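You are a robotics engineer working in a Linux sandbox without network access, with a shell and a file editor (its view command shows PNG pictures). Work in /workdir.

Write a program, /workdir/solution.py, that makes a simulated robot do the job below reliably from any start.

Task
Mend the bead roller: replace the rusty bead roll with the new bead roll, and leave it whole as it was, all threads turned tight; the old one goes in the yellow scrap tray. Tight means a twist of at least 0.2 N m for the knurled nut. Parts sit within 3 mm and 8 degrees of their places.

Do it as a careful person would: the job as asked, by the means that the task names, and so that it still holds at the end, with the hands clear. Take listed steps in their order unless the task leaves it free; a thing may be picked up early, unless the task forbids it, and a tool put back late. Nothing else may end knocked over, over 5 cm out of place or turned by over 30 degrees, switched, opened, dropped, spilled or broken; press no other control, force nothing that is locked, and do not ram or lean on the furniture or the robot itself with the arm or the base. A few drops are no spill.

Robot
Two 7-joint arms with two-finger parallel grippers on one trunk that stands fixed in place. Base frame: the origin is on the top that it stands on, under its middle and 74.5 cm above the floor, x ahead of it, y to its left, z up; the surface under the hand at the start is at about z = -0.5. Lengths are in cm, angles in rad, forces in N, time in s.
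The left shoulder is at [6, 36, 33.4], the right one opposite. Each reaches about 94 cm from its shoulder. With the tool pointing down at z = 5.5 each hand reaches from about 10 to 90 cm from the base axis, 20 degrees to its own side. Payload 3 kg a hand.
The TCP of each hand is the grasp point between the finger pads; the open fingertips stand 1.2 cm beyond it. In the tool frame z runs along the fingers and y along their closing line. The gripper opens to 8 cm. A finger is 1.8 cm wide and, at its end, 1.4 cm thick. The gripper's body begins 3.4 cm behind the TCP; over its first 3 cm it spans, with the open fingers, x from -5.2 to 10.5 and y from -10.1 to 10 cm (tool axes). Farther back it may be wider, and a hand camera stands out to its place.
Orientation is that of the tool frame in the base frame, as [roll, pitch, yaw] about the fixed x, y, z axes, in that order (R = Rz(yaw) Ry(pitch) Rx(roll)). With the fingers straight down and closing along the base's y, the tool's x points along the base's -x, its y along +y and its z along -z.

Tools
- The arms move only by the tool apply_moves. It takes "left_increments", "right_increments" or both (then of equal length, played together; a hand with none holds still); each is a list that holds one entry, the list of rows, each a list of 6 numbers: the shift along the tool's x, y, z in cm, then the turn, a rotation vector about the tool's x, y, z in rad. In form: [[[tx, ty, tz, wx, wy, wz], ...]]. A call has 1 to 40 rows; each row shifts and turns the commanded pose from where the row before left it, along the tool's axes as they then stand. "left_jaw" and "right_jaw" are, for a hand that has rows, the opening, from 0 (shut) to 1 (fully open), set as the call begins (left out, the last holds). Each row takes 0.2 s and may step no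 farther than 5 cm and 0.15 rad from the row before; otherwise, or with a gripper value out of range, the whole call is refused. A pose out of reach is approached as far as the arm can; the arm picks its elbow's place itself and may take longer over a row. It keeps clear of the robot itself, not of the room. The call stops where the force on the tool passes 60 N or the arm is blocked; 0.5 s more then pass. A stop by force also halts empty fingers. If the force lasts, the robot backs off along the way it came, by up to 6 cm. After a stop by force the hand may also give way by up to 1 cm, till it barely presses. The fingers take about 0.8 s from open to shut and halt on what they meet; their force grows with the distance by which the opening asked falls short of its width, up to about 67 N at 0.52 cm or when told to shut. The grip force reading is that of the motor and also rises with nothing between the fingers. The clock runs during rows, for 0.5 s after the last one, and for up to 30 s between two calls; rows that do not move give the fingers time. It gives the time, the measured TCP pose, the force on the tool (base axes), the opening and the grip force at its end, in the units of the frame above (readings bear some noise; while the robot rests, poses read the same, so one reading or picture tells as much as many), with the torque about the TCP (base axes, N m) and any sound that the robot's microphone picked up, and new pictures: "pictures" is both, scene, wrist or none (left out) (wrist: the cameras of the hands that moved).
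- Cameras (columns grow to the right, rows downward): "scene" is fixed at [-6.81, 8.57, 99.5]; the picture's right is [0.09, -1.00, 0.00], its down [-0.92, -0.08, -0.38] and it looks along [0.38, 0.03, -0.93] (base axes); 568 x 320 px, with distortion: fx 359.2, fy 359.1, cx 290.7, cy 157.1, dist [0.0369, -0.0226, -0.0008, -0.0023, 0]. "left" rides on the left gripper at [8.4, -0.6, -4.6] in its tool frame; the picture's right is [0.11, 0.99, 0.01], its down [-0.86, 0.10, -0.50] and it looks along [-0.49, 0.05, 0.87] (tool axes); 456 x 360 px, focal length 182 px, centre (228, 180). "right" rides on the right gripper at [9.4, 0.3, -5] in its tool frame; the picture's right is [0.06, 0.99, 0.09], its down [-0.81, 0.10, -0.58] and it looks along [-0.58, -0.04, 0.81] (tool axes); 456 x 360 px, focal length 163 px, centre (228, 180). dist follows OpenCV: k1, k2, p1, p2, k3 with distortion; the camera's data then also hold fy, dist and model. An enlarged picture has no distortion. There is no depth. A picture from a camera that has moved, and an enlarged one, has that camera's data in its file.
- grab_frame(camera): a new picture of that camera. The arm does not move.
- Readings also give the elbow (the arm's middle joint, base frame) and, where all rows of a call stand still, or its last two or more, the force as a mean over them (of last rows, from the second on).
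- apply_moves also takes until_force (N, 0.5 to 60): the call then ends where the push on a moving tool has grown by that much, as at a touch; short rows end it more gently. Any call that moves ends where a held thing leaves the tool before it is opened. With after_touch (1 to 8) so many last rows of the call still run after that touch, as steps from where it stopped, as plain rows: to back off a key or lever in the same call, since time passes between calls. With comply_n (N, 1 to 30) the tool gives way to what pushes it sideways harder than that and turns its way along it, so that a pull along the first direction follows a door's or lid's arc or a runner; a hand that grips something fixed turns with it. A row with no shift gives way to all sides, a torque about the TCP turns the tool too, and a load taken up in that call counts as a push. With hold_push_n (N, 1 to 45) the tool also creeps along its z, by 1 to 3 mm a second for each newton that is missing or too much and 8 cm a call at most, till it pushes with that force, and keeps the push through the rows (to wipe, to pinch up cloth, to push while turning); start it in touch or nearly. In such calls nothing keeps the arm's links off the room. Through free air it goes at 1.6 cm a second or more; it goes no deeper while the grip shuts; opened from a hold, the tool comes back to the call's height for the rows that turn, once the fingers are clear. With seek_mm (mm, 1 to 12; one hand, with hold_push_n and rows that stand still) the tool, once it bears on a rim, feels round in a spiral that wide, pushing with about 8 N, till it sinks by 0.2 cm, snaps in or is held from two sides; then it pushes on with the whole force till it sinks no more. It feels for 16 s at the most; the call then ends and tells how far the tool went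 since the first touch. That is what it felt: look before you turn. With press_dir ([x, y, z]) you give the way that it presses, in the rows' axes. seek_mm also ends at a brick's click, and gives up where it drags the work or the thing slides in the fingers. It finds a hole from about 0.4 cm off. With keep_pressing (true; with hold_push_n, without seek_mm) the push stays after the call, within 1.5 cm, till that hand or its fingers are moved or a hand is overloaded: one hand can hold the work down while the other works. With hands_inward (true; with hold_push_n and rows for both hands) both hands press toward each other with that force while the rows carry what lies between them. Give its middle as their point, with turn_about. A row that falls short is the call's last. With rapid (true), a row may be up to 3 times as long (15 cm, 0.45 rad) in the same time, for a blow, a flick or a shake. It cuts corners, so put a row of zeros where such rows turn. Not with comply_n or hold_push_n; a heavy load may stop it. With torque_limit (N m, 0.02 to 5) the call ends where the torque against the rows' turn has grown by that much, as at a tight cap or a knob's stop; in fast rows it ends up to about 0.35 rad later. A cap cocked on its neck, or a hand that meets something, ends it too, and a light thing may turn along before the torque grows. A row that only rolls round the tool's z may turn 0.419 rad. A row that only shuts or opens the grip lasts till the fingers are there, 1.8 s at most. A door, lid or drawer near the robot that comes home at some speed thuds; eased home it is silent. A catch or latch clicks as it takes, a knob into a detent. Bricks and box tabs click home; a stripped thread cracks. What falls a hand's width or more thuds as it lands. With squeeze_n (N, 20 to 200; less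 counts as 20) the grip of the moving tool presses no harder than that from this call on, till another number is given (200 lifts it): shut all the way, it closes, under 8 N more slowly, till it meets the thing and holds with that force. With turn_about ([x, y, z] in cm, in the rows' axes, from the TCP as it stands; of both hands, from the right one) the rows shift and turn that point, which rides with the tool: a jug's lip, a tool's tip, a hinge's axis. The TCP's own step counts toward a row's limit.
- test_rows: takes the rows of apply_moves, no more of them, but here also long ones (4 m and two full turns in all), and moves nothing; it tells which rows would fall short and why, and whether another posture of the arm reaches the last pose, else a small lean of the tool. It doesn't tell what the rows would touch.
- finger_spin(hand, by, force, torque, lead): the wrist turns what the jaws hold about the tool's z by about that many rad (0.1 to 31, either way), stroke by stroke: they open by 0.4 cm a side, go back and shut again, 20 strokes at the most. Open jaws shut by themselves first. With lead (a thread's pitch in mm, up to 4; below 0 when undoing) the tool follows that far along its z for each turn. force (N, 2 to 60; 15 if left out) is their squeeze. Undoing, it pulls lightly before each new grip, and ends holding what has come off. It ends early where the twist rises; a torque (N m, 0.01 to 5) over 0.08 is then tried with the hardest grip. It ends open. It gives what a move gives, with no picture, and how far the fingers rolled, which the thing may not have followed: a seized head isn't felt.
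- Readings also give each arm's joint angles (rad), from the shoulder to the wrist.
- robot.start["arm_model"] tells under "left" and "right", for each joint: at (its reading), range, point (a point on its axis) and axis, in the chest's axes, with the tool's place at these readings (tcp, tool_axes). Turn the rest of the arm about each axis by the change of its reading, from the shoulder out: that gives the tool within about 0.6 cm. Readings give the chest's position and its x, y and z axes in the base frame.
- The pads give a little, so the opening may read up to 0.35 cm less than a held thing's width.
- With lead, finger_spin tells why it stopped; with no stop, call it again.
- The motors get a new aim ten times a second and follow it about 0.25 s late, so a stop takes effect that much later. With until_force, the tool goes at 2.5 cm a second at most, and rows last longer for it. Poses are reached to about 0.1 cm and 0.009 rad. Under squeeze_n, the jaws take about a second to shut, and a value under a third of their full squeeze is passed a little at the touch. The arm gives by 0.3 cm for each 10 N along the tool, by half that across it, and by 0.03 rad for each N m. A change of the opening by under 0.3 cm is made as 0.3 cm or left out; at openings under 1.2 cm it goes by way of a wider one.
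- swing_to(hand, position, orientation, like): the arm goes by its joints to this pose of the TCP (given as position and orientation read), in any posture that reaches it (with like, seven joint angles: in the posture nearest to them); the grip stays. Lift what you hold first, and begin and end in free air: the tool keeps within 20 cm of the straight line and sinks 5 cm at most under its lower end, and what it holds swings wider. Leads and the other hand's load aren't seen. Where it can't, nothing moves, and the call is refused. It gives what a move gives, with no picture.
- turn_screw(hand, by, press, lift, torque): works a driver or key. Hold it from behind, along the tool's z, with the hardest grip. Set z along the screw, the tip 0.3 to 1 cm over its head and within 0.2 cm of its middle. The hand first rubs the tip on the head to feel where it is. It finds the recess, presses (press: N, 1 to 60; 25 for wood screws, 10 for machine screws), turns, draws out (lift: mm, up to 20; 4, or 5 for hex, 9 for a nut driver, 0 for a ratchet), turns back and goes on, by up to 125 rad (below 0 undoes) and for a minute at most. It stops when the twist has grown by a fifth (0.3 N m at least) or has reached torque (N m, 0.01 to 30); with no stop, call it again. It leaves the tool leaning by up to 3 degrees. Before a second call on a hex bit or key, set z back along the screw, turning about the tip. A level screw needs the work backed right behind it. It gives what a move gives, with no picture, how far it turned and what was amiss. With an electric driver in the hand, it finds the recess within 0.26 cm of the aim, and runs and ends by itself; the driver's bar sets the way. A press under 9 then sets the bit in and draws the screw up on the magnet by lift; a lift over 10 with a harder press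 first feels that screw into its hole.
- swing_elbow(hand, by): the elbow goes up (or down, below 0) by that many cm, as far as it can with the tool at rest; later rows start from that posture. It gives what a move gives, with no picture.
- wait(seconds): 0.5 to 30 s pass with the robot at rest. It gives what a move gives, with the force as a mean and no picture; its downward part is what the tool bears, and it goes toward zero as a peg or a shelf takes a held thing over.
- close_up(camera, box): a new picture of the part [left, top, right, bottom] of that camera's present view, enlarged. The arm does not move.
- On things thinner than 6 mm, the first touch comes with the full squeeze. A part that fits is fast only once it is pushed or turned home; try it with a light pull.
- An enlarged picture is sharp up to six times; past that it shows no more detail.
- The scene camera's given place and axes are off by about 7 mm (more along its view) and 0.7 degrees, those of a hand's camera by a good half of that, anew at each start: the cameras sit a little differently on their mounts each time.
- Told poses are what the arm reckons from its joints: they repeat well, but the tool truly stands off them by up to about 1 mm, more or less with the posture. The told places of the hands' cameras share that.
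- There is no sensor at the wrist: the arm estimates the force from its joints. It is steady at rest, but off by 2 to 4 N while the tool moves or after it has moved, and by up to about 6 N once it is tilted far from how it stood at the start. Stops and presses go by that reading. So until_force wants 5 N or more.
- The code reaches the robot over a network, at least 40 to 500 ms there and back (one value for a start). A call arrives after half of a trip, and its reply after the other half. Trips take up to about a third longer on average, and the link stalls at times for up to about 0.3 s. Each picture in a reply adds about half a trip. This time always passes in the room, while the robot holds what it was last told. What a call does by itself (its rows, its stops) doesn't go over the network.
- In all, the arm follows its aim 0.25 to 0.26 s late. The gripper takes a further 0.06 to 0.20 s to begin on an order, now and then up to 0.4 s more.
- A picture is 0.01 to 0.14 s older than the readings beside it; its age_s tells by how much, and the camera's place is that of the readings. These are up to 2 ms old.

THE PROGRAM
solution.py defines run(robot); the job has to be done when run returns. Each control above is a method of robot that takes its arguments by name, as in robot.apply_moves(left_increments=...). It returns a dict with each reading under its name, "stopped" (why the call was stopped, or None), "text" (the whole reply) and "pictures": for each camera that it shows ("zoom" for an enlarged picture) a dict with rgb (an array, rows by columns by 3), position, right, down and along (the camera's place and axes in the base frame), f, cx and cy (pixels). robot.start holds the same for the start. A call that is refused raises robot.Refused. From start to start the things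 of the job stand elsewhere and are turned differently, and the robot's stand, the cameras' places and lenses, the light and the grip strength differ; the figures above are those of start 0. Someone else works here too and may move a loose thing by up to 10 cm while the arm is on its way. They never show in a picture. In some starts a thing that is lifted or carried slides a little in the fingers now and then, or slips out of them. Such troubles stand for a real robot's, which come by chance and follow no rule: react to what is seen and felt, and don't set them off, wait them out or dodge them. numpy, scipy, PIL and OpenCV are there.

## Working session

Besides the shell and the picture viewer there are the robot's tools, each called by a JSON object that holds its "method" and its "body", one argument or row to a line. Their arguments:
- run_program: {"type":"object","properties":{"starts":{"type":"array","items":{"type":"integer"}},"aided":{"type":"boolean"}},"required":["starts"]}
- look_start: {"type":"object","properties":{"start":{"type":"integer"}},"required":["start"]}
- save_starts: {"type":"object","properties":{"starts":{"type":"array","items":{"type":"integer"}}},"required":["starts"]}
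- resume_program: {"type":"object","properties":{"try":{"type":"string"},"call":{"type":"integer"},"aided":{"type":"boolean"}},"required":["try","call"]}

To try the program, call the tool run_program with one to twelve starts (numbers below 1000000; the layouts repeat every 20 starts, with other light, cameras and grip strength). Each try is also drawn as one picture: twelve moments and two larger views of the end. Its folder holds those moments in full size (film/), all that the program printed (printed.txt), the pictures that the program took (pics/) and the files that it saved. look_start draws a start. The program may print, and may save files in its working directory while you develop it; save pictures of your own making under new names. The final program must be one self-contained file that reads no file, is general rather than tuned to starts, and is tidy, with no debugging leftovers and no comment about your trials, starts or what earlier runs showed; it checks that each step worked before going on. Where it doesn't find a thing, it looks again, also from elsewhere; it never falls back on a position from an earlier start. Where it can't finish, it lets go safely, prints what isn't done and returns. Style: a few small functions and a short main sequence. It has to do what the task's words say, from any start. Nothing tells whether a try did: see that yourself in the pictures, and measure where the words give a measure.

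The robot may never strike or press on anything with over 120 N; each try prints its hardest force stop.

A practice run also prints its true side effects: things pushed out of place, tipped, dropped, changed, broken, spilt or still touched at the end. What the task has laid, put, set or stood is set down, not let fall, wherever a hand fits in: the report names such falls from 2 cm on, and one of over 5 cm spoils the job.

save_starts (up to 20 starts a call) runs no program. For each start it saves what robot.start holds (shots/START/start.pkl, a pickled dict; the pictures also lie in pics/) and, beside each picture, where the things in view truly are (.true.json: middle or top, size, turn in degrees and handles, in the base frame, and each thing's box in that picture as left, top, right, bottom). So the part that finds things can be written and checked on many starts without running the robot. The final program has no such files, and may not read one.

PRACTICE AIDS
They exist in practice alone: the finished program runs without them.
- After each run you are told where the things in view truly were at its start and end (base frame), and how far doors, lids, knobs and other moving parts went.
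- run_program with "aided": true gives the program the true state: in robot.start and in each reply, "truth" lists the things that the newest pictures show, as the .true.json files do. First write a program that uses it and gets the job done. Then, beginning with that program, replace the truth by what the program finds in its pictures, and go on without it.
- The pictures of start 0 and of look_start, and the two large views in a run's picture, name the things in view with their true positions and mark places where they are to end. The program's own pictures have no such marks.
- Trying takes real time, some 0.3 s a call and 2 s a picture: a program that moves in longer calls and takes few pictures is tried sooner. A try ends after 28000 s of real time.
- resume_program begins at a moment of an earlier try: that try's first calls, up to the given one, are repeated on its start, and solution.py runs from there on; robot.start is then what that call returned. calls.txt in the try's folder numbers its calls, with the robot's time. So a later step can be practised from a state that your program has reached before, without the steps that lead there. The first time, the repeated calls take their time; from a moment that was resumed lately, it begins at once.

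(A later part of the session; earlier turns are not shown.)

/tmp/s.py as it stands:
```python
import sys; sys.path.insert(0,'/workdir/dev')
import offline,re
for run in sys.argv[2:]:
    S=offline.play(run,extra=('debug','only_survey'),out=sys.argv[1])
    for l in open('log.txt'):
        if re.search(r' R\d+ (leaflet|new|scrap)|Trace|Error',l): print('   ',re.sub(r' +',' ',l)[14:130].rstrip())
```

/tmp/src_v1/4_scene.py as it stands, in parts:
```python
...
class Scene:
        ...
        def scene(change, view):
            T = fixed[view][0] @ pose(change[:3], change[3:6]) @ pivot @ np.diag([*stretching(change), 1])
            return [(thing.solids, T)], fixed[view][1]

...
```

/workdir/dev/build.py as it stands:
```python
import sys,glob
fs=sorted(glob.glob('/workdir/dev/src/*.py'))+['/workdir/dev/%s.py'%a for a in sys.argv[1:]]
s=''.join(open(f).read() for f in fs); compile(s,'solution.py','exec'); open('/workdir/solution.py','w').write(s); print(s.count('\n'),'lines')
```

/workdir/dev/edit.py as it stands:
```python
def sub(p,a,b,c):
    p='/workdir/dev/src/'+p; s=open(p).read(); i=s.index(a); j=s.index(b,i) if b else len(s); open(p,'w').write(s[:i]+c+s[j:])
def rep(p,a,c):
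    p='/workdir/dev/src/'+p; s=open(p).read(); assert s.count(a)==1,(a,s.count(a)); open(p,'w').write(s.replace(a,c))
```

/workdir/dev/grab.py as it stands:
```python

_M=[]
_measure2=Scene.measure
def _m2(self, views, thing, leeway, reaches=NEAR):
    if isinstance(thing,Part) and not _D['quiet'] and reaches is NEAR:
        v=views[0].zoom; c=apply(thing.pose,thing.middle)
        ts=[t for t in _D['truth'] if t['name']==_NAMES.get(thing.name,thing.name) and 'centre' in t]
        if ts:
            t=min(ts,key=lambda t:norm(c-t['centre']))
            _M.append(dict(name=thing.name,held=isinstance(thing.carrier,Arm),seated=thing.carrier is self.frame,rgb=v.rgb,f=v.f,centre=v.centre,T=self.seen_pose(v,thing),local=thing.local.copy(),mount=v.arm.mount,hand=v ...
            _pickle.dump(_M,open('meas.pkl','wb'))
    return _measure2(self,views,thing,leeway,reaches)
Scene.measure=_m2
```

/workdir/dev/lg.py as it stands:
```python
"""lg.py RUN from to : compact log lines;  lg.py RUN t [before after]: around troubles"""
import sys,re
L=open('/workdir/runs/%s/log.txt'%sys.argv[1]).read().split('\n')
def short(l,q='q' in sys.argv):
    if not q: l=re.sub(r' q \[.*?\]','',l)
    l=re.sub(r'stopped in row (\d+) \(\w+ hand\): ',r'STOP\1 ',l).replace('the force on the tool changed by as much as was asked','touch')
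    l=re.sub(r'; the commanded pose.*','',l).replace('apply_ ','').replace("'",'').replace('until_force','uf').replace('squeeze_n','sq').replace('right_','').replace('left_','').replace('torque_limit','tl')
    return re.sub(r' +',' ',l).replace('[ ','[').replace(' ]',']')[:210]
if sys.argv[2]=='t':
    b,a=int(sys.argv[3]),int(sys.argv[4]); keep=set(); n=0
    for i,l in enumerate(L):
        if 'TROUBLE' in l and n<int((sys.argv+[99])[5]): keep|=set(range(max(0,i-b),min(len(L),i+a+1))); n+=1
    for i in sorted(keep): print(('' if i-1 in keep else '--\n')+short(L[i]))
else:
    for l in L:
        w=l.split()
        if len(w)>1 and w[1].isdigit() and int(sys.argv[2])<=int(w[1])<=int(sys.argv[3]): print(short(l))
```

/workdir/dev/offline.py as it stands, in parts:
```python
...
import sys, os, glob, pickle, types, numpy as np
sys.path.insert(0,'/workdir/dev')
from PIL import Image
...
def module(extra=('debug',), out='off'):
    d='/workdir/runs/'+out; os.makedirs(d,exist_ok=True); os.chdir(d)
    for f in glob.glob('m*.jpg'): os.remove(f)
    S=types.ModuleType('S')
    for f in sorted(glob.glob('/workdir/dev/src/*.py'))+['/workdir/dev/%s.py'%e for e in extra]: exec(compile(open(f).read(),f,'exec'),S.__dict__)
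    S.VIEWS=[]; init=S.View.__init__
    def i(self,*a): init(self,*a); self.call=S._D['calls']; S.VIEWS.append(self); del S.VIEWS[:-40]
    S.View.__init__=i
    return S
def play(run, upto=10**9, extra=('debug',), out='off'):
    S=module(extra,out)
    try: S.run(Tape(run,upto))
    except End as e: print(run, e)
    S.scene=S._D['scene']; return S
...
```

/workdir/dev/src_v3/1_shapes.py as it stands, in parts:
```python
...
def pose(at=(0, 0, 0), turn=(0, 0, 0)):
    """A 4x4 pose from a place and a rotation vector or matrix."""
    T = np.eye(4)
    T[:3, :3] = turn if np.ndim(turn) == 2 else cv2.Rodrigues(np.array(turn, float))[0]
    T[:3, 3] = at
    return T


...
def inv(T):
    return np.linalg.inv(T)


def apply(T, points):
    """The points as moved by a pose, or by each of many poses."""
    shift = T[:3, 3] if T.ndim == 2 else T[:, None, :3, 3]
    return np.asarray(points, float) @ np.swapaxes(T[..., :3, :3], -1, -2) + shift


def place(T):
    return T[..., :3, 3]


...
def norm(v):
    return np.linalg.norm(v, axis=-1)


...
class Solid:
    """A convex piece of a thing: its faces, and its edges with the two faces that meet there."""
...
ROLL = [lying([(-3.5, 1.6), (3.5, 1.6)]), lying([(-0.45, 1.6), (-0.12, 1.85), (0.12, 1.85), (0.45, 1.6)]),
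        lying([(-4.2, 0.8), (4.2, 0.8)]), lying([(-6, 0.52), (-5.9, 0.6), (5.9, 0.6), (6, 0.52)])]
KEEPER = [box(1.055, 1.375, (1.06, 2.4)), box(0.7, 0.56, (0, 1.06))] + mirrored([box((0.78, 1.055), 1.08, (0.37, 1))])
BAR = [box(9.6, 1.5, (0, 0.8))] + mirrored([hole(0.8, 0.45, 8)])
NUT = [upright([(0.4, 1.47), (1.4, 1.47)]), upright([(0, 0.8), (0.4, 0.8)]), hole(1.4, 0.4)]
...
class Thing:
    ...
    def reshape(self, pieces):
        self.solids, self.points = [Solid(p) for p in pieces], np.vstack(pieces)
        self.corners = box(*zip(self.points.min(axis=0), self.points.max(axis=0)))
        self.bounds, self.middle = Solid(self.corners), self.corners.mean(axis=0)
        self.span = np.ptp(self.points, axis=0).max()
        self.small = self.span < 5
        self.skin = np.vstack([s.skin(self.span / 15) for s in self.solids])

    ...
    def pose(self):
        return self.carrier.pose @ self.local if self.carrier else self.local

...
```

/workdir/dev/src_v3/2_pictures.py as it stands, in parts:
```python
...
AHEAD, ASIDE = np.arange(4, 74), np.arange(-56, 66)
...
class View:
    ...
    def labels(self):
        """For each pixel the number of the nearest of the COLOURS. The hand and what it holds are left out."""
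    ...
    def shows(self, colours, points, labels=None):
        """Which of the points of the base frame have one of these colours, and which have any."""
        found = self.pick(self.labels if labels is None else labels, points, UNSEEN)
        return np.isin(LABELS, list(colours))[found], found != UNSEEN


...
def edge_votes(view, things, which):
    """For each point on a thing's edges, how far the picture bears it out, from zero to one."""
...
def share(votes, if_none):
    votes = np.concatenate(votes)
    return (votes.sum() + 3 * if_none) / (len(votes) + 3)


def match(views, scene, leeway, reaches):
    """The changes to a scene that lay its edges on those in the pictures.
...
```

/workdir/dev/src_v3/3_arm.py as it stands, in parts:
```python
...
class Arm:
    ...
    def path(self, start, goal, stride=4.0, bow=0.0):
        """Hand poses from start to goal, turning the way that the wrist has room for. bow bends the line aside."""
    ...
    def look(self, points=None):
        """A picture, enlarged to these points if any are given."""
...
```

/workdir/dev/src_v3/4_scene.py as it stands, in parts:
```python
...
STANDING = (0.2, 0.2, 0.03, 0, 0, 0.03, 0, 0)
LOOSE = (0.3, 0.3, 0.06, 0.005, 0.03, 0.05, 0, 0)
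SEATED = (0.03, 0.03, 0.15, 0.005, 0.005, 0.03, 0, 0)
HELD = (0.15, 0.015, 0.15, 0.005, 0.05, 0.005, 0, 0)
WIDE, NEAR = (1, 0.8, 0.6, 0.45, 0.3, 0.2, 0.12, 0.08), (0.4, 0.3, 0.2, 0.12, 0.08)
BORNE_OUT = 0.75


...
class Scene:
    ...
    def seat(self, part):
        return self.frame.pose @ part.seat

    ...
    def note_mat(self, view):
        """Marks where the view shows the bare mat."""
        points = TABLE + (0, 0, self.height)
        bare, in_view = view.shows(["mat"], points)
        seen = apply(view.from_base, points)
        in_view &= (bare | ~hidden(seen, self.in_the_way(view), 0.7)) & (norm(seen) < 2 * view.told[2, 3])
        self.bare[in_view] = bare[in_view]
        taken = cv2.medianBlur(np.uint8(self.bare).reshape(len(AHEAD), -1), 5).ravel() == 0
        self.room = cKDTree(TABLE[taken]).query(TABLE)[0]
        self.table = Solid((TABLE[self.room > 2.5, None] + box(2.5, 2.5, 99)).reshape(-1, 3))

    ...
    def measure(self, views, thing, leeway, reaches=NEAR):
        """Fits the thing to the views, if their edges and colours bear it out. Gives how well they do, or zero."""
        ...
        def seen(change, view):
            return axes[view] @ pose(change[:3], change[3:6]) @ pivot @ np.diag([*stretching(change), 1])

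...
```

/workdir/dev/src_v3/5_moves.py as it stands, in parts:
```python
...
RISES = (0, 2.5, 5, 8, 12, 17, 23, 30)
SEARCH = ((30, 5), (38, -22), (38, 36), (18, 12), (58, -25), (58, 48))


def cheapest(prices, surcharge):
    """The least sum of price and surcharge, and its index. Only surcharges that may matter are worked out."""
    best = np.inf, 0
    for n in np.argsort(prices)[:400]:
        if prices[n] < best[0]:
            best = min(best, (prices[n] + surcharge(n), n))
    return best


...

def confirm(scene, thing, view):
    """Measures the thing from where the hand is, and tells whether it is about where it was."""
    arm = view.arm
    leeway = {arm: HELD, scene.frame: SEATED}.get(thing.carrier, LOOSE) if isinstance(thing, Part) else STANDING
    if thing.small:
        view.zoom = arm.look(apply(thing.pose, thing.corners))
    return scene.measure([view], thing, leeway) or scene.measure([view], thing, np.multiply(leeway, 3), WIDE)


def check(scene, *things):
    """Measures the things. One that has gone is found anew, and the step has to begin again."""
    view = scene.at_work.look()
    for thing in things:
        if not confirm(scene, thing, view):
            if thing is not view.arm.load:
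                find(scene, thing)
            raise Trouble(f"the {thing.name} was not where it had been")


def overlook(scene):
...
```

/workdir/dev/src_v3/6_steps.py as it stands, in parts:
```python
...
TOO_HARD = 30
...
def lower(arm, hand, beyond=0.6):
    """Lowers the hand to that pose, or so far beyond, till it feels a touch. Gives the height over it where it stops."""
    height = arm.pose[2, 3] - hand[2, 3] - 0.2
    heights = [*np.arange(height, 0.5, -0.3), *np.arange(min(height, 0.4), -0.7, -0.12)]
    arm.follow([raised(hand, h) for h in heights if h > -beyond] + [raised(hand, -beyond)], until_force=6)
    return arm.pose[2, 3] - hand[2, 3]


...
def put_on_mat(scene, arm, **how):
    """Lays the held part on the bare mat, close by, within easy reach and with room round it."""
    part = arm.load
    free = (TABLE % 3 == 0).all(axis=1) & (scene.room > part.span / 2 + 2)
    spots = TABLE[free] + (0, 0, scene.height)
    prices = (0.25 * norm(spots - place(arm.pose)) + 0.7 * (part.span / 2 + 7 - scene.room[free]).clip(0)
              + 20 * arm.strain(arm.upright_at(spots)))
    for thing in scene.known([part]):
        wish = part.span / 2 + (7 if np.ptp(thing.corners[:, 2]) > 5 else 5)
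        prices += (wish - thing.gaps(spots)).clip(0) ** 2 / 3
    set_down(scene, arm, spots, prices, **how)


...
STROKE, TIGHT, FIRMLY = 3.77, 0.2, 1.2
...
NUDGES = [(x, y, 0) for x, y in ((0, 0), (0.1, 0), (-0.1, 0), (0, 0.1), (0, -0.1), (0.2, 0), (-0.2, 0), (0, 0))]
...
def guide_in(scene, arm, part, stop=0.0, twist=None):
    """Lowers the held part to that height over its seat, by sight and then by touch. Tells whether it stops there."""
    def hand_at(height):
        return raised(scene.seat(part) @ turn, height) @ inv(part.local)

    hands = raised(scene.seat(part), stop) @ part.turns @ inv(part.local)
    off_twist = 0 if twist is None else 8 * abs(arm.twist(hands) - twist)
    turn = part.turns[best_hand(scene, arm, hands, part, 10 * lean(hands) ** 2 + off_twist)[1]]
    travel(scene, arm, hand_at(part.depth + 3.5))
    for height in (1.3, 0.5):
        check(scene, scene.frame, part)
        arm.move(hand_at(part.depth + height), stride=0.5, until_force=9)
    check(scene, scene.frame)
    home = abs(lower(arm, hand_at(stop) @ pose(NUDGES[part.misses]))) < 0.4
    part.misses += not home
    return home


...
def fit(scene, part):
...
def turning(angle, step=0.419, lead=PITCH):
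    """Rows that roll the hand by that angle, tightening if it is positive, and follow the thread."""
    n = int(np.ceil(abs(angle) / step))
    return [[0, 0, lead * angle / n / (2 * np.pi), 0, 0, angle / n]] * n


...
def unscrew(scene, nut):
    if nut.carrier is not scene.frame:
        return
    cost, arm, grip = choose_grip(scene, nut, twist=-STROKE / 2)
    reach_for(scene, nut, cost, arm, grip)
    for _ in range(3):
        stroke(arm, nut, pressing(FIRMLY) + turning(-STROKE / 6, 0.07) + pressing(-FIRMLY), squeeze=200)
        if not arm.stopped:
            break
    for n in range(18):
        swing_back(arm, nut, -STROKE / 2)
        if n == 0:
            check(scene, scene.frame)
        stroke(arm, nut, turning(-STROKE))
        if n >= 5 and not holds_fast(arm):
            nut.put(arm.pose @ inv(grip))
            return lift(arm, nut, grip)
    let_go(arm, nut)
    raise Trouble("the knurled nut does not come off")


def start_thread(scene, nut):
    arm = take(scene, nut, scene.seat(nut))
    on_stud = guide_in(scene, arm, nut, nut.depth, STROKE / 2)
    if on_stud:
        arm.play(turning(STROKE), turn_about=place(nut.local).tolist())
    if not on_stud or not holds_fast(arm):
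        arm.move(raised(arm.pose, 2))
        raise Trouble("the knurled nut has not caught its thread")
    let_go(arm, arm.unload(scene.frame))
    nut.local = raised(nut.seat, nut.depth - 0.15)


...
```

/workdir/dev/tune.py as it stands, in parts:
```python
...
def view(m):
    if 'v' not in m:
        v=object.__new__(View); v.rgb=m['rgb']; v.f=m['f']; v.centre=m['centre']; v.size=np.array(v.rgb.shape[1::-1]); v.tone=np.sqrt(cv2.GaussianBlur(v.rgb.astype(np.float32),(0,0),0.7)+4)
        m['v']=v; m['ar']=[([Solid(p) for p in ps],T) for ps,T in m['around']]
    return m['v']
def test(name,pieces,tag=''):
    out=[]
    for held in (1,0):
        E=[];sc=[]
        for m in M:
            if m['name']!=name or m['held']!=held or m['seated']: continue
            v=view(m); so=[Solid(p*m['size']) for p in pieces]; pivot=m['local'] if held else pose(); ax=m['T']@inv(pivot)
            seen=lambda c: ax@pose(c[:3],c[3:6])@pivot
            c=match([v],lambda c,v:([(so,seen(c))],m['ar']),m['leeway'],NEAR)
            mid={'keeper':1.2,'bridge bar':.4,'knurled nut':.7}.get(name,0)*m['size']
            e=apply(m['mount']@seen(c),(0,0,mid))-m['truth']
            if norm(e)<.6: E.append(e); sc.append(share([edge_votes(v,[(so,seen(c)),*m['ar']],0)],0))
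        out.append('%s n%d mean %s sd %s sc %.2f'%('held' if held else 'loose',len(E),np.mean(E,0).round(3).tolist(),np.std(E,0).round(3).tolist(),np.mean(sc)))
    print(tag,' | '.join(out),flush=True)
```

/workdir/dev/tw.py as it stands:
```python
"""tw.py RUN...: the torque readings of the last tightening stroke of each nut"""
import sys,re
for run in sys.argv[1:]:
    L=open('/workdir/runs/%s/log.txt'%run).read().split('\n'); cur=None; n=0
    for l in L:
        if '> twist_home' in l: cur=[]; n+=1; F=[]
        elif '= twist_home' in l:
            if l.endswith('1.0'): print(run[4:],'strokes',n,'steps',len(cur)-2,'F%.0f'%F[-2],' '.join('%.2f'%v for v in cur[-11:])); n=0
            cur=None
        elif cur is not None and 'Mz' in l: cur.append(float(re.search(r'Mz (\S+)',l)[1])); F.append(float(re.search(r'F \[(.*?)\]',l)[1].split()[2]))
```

```bash
cd /workdir && python3 - <<'EOF'
import sys; sys.path.insert(0,'/workdir/dev')
from edit import *
sub('5_moves.py','def confirm(','def check(','''def confirm(scene, thing, view):
    """Measures the thing from where the hand is. Gives how well it fits about where it was, or zero."""
    arm, was, is_part = view.arm, thing.local, isinstance(thing, Part)
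    leeway = {arm: HELD, scene.frame: SEATED}.get(thing.carrier, LOOSE) if is_part else STANDING
    if thing.small:
        view.zoom = arm.look(apply(thing.pose, thing.corners))
    tries = [(was, leeway, NEAR), (was, np.multiply(leeway, 3), WIDE)]
    tries += [(slip @ was, leeway, NEAR) for slip in SLIPS if thing is arm.load]
    fits = [(0, was)]
    for start, *search in tries:
        thing.local = start
        fits.append((scene.measure([view], thing, *search), thing.local))
        if fits[-1][0] > WELL_BORNE_OUT * is_part:
            break
    merit, thing.local = max(fits, key=lambda fit: fit[0])
    return merit


''')
rep('5_moves.py','''(58, -25), (58, 48))
''','''(58, -25), (58, 48))
# How a part may slide and pivot between the fingers.
SLIPS = [pose((0, 0, slide), (0, side * pivot, 0))
         for pivot in (0.07, 0.15, 0.25, 0.4, 0.55) for side in (-1, 1) for slide in (0, 0.4)]
''')
rep('4_scene.py','BORNE_OUT = 0.75\n','BORNE_OUT, WELL_BORNE_OUT = 0.75, 1.2\n')
rep('4_scene.py','''        self.bare[in_view] = bare[in_view]
        taken = cv2.medianBlur(np.uint8(self.bare).reshape(len(AHEAD), -1), 5).ravel() == 0
''','''        self.bare[in_view] = bare[in_view]
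        taken = np.pad(cv2.medianBlur(np.uint8(self.bare).reshape(len(AHEAD), -1), 5)[1:-1, 1:-1], 1).ravel() == 0
''')
rep('6_steps.py','(scene.room > part.span / 2 + 2)','(scene.room > min(part.span / 2 + 2, scene.room.max() - 2.5))')
rep('6_steps.py','''    home = abs(lower(arm, hand_at(stop) @ pose(NUDGES[part.misses]))) < 0.4
    part.misses += not home
    return home
''','''    for _ in range(3):
        height = lower(arm, hand_at(stop) @ pose(NUDGES[part.misses]))
        if not 0.3 < height < part.depth - 1:
            break
    part.misses += abs(height) > 0.4
    return abs(height) <= 0.4
''')
rep('6_steps.py','''        arm.play(turning(STROKE), turn_about=place(nut.local).tolist())
''','''        onto_stud = [0, 0, float(max(0, (nut.pose - scene.seat(nut))[2, 3] - nut.depth) + 0.1), 0, 0, 0]
        arm.play([onto_stud] + turning(STROKE), turn_about=place(nut.local).tolist())
''')
EOF
printf '%s\n' 53:184 55:200 59:262 41:230 | xargs -P2 -I{} python3 -c "
import sys; sys.path.insert(0,'dev')
s,n='{}'.split(':')
import offline; offline.play('033_start'+s,int(n),out='off_start'+s)" | grep -v Trying; for s in 53 55 59 41; do grep -E 'm[0-9]+ new roll (OK|NO) (left|right)' runs/off_start$s/log.txt | sed 's/  */ /g' | cut -c1-150 | tail -7; echo; done
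```

```text
033_start53 differs at call 166: apply_moves, was grab_frame
033_start55 differs at call 175: apply_moves, was grab_frame
033_start59 differs at call 172: apply_moves, was grab_frame
033_start41 differs at call 186: apply_moves, was grab_frame
```

```bash
cd /workdir && cat > dev/nopad.py <<'EOF'

_pad=np.pad
np.pad=lambda a,n,**k: _pad(a,n,**(k or dict(mode='edge')))
EOF
printf '%s\n' 53:184 55:200 59:262 41:230 | xargs -P2 -I{} python3 -c "
import sys; sys.path.insert(0,'dev')
s,n='{}'.split(':')
import offline; offline.play('033_start'+s,int(n),extra=('debug','nopad'),out='off_start'+s)" | grep -v Trying; for s in 53 55 59 41; do grep -E 'm[0-9]+ new roll (OK|NO) (left|right)' runs/off_start$s/log.txt | sed 's/  */ /g' | cut -c1-150 | tail -6; echo; done
```

```text
033_start53 differs at call 166: apply_moves, was grab_frame
033_start55 differs at call 175: apply_moves, was grab_frame
033_start41 differs at call 186: apply_moves, was grab_frame
033_start59 differs at call 172: apply_moves, was grab_frame
```

```bash
cd /workdir && python3 dev/lg.py off_start53 150 170 | cut -c1-150 | tail -12; echo; python3 dev/lg.py 033_start53 158 166 | cut -c1-150 | tail -12; grep -c ' m[0-9]' runs/off_start53/log.txt
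```

```text
 283.6 159 m046 roll rest OK - sc [0.81 0.75] d [0.06 0.04 -0.02] [0.0, 0.0, -0.0] ERR [-0.01 -0.06 0.04] yaw 0 tilt 0/0 0.1s
 283.6 159 m047 new roll OK - sc [0.71 1.] d [0.06 0.02 -0.01] [0.0, -0.002, -0.018] ERR [-0.06 0.02 0.02] yaw 0 tilt 11/0 0.0s
 283.6 159 m048 new roll OK - sc [0.72 1.] d [0.07 0.03 -0.02] [-0.0, -0.002, -0.02] ERR [-0.05 0.02 0.01] yaw -0 tilt 11/0 0.0s
 286.0 160 . l 4 {uf: 9} [35.94 42.34 5.3] F [-0.4 -1.4 1.] Mz -0.03 w 4.18 
 286.0 161 m049 roll rest OK - sc [0.84 0.81] d [0. -0.01 -0.01] [0.0, 0.0, -0.001] ERR [-0.01 -0.07 0.02] yaw 0 tilt 0/0 0.1s
 286.0 161 m050 new roll OK - sc [0.78 0.95] d [-0.01 -0.01 -0.01] [0.0, -0.002, -0.002] ERR [-0.06 0.01 0.] yaw -0 tilt 11/0 0.0s
 289.3 162 . l 8 {uf: 9} [35.3 42.47 2.42] F [-0.7 -1.2 1.2] Mz 0.1 w 4.18 
 290.8 163 . l 1 {sq: 45, jaw: 0.0} [35.3 42.46 2.42] F [-1.2 -0.5 0.6] Mz 0.1 w 2.98 
 290.8 163 > lift left new roll
 292.6 164 . l 6 {uf: 15} [35.28 42.49 5.27] F [-0.7 -2.9 -3.7] Mz -0.12 w 2.98 
 292.6 164 > guide_in left new roll
 295.0 165 . l 23 [32.56 61.49 5.76] F [0.4 -2.5 -2.9] Mz 0.02 w 2.98 

 283.6 159 m044 roll rest OK - sc [0.81 0.76] d [0.06 0.04 -0.02] [0.0, 0.0, -0.0] ERR [-0.01 -0.06 0.04] yaw 0 tilt 0/0 0.1s
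 283.6 159 m045 new roll OK - sc [0.71 1.] d [0.08 0.01 -0.01] [-0.0, -0.004, 0.02] ERR [-0.05 0.02 0.01] yaw -0 tilt 11/0 0.0s
 286.0 160 . l 4 {uf: 9} [35.94 42.34 5.3] F [-0.4 -1.4 1.] Mz -0.03 w 4.18 
 286.0 161 m046 roll rest OK - sc [0.85 0.81] d [0. -0.01 -0.01] [0.0, 0.0, -0.001] ERR [-0.01 -0.07 0.02] yaw 0 tilt 0/0 0.1s
 286.0 161 m047 new roll OK - sc [0.74 0.98] d [0. -0.01 0.01] [0.0, -0.01, 0.0] ERR [-0.05 0.01 0.01] yaw -0 tilt 11/0 0.0s
 289.3 162 . l 8 {uf: 9} [35.3 42.47 2.42] F [-0.7 -1.2 1.2] Mz 0.1 w 4.18 
 290.8 163 . l 1 {sq: 45, jaw: 0.0} [35.3 42.46 2.42] F [-1.2 -0.5 0.6] Mz 0.1 w 2.98 
 290.8 163 > lift left new roll
 292.6 164 . l 6 {uf: 15} [35.28 42.49 5.27] F [-0.7 -2.9 -3.7] Mz -0.12 w 2.98 
 292.6 164 > put_on_mat left
 295.0 165 . l 8 [32.56 61.49 5.76] F [0.4 -2.5 -2.9] Mz 0.02 w 2.98 
 295.0 166 m048 new roll OK left sc [0.79 1.] d [-0.13 -0.01 0.] [0.0, -0.066, 0.003] ERR [-0. -0.06 0.05] yaw -0 tilt 4/10 0.1s
45
```

```bash
cd /workdir && for s in 53 55 41; do for p in off 033; do grep -A3 '> fit new roll' runs/${p}_start$s/log.txt | grep grip | head -2 | sed 's/  */ /g' | cut -c1-150; done; echo; done; python3 dev/lg.py off_start41 183 190 | cut -c1-150;  python3 dev/lg.py 033_start41 183 186 | cut -c1-150
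```

```text
 272.6 156 grip 8.1 left [35.26 42.38 2.39] in part [1.52 0.04 0.27] lean 0.21 twist 1.26 strain 0.00 clear 0.10 2.1s
 272.6 156 grip 8.1 left [35.26 42.38 2.39] in part [1.52 0.04 0.27] lean 0.21 twist 1.26 strain 0.00 clear 0.10 2.1s
 272.6 156 grip 10.3 left [35.21 42.45 2.37] in part [1.52 0.04 0.27] lean 0.21 twist 1.22 strain 0.00 clear 0.08 2.0s
 272.6 156 grip 10.0 left [35.21 42.45 2.37] in part [1.52 0.04 0.27] lean 0.21 twist 1.22 strain 0.00 clear 0.08 1.8s

 328.2 172 grip 11.8 right [33.66 36.16 2.62] in part [ 2.48 -0.04 0.28] lean 0.16 twist 0.43 strain 0.83 clear 0.11 1.2s
 328.2 172 grip 5.2 left [33.11 36.69 2.63] in part [ 1.72 -0. 0.27] lean 0.33 twist 0.19 strain 0.20 clear 0.55 0.2s
 328.2 172 grip 12.8 left [33.14 36.78 2.67] in part [-1.68 -0.04 0.27] lean 0.22 twist 0.03 strain 0.41 clear 0.25 1.2s
 328.2 172 grip 4.9 left [33.17 36.75 2.66] in part [-1.72 -0.04 0.26] lean 0.34 twist 0.07 strain 0.00 clear 0.16 0.2s

 362.3 182 grip 7.8 left [30.68 37.27 3.12] in part [ 1.56 -0.04 0.26] lean 0.36 twist 0.27 strain 0.32 clear 0.19 0.9s
 362.3 182 grip 7.8 left [30.68 37.27 3.12] in part [ 1.56 -0.04 0.26] lean 0.36 twist 0.27 strain 0.32 clear 0.19 0.9s
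 402.9 204 grip 7.4 left [30.7 37.23 3.14] in part [-1.56 0.04 0.26] lean 0.37 twist 0.29 strain 0.23 clear 0.20 0.8s
 402.9 204 grip 7.4 left [30.7 37.23 3.14] in part [-1.56 0.04 0.26] lean 0.37 twist 0.29 strain 0.23 clear 0.20 0.8s

 364.3 183 . l 22 {jaw: 0.55} [24.62 -14.41 23.98] F [-1. 0.8 -0.6] Mz 0.23 w 4.35 
 370.2 184 . l 6 {uf: 9} [38.28 55.88 35.01] F [-0.9 0.9 -0.6] Mz 0.2 w 4.35 
 370.2 184 !! TROUBLE the left arm does not reach that far
 370.2 184 grip 5.8 left [30.7 37.22 3.11] in part [1.52 0. 0.25] lean 0.47 twist 0.44 strain 0.00 clear 0.23 0.4s
 370.2 184 > fit new roll
 370.2 184 grip 7.8 left [30.68 37.27 3.12] in part [1.56 -0.04 0.26] lean 0.36 twist 0.27 strain 0.32 clear 0.19 1.0s
 370.2 184 grip 7.8 left [30.68 37.27 3.12] in part [1.56 -0.04 0.26] lean 0.36 twist 0.27 strain 0.32 clear 0.19 0.9s
 370.2 184 > reach_for new roll left
 374.2 185 . l 10 {jaw: 0.55} [38.27 55.88 35.] F [-0.8 1.1 0.3] Mz 0.22 w 4.35 
 364.3 183 . l 5 [24.62 -14.41 23.98] F [-1. 0.8 -0.6] Mz 0.23 w 4.35 
 370.2 184 . l 21 [38.28 55.88 35.01] F [-0.9 0.9 -0.6] Mz 0.2 w 4.35 
 374.2 185 . r 13 {jaw: 0.62} [33.38 -6.53 30.41] F [0.5 -0.5 0.3] Mz -0.01 w 4.94 
```

```bash
cd /workdir && sed -i "s#glob.glob('/workdir/dev/src/\*.py')#glob.glob('/workdir/dev/%s/*.py'%os.environ.get('SRC','src'))#" dev/offline.py && python3 - <<'EOF'
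s=open('/workdir/dev/src/5_moves.py').read()
c=s[s.index('def confirm('):s.index('def check(')].replace('def confirm(','def _confirm2(')
sl=s[s.index('SLIPS ='):s.index('def cheapest')]
open('/workdir/dev/tmpc.py','w').write('\nWELL_BORNE_OUT=1.2\n'+sl+c+'''
_confirm1=confirm
def confirm(scene,thing,view): return (_confirm2 if thing is view.arm.load else _confirm1)(scene,thing,view)
if _os.getcwd().endswith('53'): TOO_HARD=21
''')
EOF
printf '%s\n' 53:184 55:200 59:262 41:230 | SRC=src_v3 xargs -P2 -I{} python3 -c "
import sys; sys.path.insert(0,'dev')
s,n='{}'.split(':')
import offline; offline.play('033_start'+s,int(n),extra=('debug','tmpc'),out='off_start'+s)" | grep -v Trying; for s in 53 55 59 41; do grep -E 'm[0-9]+ new roll (OK|NO) (left|right)' runs/off_start$s/log.txt | sed -E 's/ +/ /g; s/^ ?[0-9.]+ ([0-9]+) .*sc \[([0-9.]+).*ERR (\[[^]]*\]).*/\1:\2\3/' | tr '\n' ' ' | cut -c1-700; echo; done
```

```text
033_start53 differs at call 166: apply_moves, was grab_frame
033_start55 differs at call 175: apply_moves, was grab_frame
033_start59 differs at call 172: apply_moves, was grab_frame
033_start41 end



214:0.72[ 0.02 -0. -0.01] 214:0.87[0.07 0.06 0.01] 216:0.87[0.1 0.06 0.05] 
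```

```bash
cd /workdir && cat > /tmp/t2.py <<'EOF'
exec(open('/workdir/dev/tune.py').read())
rng=np.random.default_rng(0)
def fit(m,so,local,leeway,reaches):
    v=view(m); ax=inv(m['mount']); seen=lambda c: ax@pose(c[:3],c[3:6])@local
    c=match([v],lambda c,v:([(so,seen(c))],m['ar']),leeway,reaches)
    return share([edge_votes(v,[(so,seen(c)),*m['ar']],0)],0), pose(c[:3],c[3:6])@local
for name,pieces in (('new roll',ROLL),('bridge bar',BAR),('keeper',KEEPER),('knurled nut',NUT)):
    res=[]
    for m in ([m for m in M if m['name']==name and m['held']]*3)[:24]:
        so=[Solid(p*m['size']) for p in pieces]; _,true=fit(m,so,m['local'],HELD,NEAR)
        piv=rng.uniform(-.35,.35); was=inv(pose((rng.normal(0,.1),0,rng.uniform(0,.45)),(0,piv,0)))@true
        tries=[(was,HELD,NEAR),(was,np.multiply(HELD,3),WIDE)]+[(s@was,HELD,NEAR) for s in SLIPS]; fits=[]
        for t in tries:
            fits.append(fit(m,so,*t))
            if fits[-1][0]>.75: break
        b=max(fits,key=lambda f:f[0]); P=np.vstack(pieces)
        res.append('%.2f/%.2f(%d)'%(norm(apply(fits[0][1],P)-apply(true,P)).max(),norm(apply(b[1],P)-apply(true,P)).max(),len(fits)))
    print(name,*res)
EOF
python3 /tmp/t2.py
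```

```text
new roll 0.16/0.16(1) 2.25/0.01(12) 0.03/0.03(1) 2.20/0.02(2) 1.68/0.03(13) 1.03/0.01(2) 0.56/0.00(2) 1.73/0.03(8) 1.18/0.14(2) 2.62/0.06(17) 0.86/0.02(2) 1.40/0.01(2) 0.32/0.32(1) 0.03/0.03(1) 0.03/0.03(1) 1.54/0.03(10) 1.94/0.02(12) 0.39/0.01(2) 0.43/0.00(2) 0.92/0.00(2) 0.07/0.07(1) 0.48/0.12(2) 1.40/0.01(7) 1.69/0.01(12)
bridge bar 0.02/0.02(1) 0.01/0.01(1) 2.12/0.00(14) 0.09/0.09(1) 0.01/0.01(1) 3.22/0.00(2) 2.82/0.31(2) 1.82/0.10(6) 2.07/0.02(2) 1.34/0.00(2) 2.24/0.04(9) 0.32/0.32(1) 3.02/0.02(11) 1.98/0.01(2) 1.16/0.01(2) 1.57/0.00(2) 0.02/0.02(1) 0.02/0.02(1) 2.20/0.01(2) 0.46/0.01(2) 1.48/0.22(2) 0.05/0.05(1) 3.42/0.05(2) 0.30/0.30(1)
keeper 0.02/0.02(1) 0.33/0.01(2) 0.14/0.14(1) 0.02/0.02(1) 0.41/0.01(2) 0.13/0.13(1) 0.02/0.02(1) 0.22/0.22(1) 0.95/0.02(2) 0.38/0.38(1) 0.25/0.03(2) 0.68/0.01(2) 0.32/0.32(1) 0.01/0.01(1) 0.13/0.13(1) 0.02/0.02(1) 0.05/0.05(1) 0.01/0.01(1) 0.05/0.05(1) 0.02/0.02(1) 0.07/0.07(1) 0.17/0.17(1) 0.20/0.20(1) 0.02/0.02(1)
knurled nut 0.67/0.01(2) 0.16/0.16(1) 0.47/0.09(2) 0.09/0.09(1) 0.52/0.26(2) 0.27/0.23(2) 0.05/0.05(1) 0.89/0.19(2) 0.12/0.09(2) 0.60/0.01(2) 0.09/0.09(1) 0.54/0.03(2) 0.04/0.04(1) 0.68/0.08(4) 0.34/0.01(2) 0.03/0.03(1) 0.04/0.04(1) 0.74/0.09(2) 0.27/0.27(1) 0.61/0.08(2) 0.68/0.05(2) 0.04/0.04(1) 0.34/0.02(2) 0.39/0.08(5)
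```

```bash
cd /workdir && rm -f dev/tmpc.py dev/nopad.py; awk 'length>120 {print FILENAME": "FNR": "$0}' dev/src/*.py; python3 dev/build.py && python3 -m pyflakes solution.py 2>&1 | head; python3 - <<'EOF'
import re
s=open('/workdir/solution.py').read()
for n in set(re.findall(r'def (\w+)',s)+re.findall(r'\b([A-Z_]{3,})\b',s)+re.findall(r'self\.(\w+)',s)):
    if len(re.findall(r'\b'+n+r'\b',s))<2: print('unused',n)
EOF
```

```text
dev/src/2_pictures.py: 104:     ground, shown = np.any([view.shows(thing.grounds - {thing.colour}, around, labels[view]) for view in labels], axis=0)
dev/src/4_scene.py: 132:         change = match(zooms, lambda change, view: ([(thing.solids, seen(change, view))], around[view]), leeway, reaches)
dev/src/6_steps.py: 93:     """Lowers the hand to that pose, or so far beyond, till it feels a touch. Gives the height over it where it stops."""
1433 lines
python3.13: No module named pyflakes
unused run
unused INTER_LINEAR
unused BORDER_REPLICATE
```

```bash
cd /workdir && python3 - <<'EOF'
import sys; sys.path.insert(0,'/workdir/dev')
from edit import *
rep('2_pictures.py','''    ground, shown = np.any([view.shows(thing.grounds - {thing.colour}, around, labels[view]) for view in labels], axis=0)''','''    grounds = thing.grounds - {thing.colour}
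    ground, shown = np.any([view.shows(grounds, around, labels[view]) for view in labels], axis=0)''')
rep('4_scene.py','''        change = match(zooms, lambda change, view: ([(thing.solids, seen(change, view))], around[view]), leeway, reaches)''','''        change = match(zooms, lambda by, view: ([(thing.solids, seen(by, view))], around[view]), leeway, reaches)''')
rep('6_steps.py','''"""Lowers the hand to that pose, or so far beyond, till it feels a touch. Gives the height over it where it stops."""''','''"""Lowers the hand to that pose, or so far beyond, till it feels a touch. Gives how high over it that is."""''')
EOF
python3 dev/dry.py off 032_start16 033_start59 2>&1 | cut -c1-300; python3 dev/build.py debug
```

```text
032_start16 3.1r 2.7r 0.4r 0.2r 0.2r 0.2r 4.3r 27.0l 4.0l 0.2r 0.5r 0.2r 0.9r 1.9r 0.0r 1.3r 0.1r | knu[18  0] knu[36 24] bri[ 45 -36] kee[27  0] kee[33 -3] new[42 42] | clear (1.2, 0.0, 48) strain (1.82, 1.39, 115)
033_start59 1.1r 1.7r 0.3r 0.3r 0.3r 2.2r 4.6l 0.3r 0.4r 0.3r 0.1r 0.3r 0.1r 2.1r | knu[15  3] knu[42 -3] bri[ 57 -30] kee[27 -6] kee[33 24] | clear (0.9, 0.0, 41) strain (4.23, 0.21, 113)
1540 lines
```

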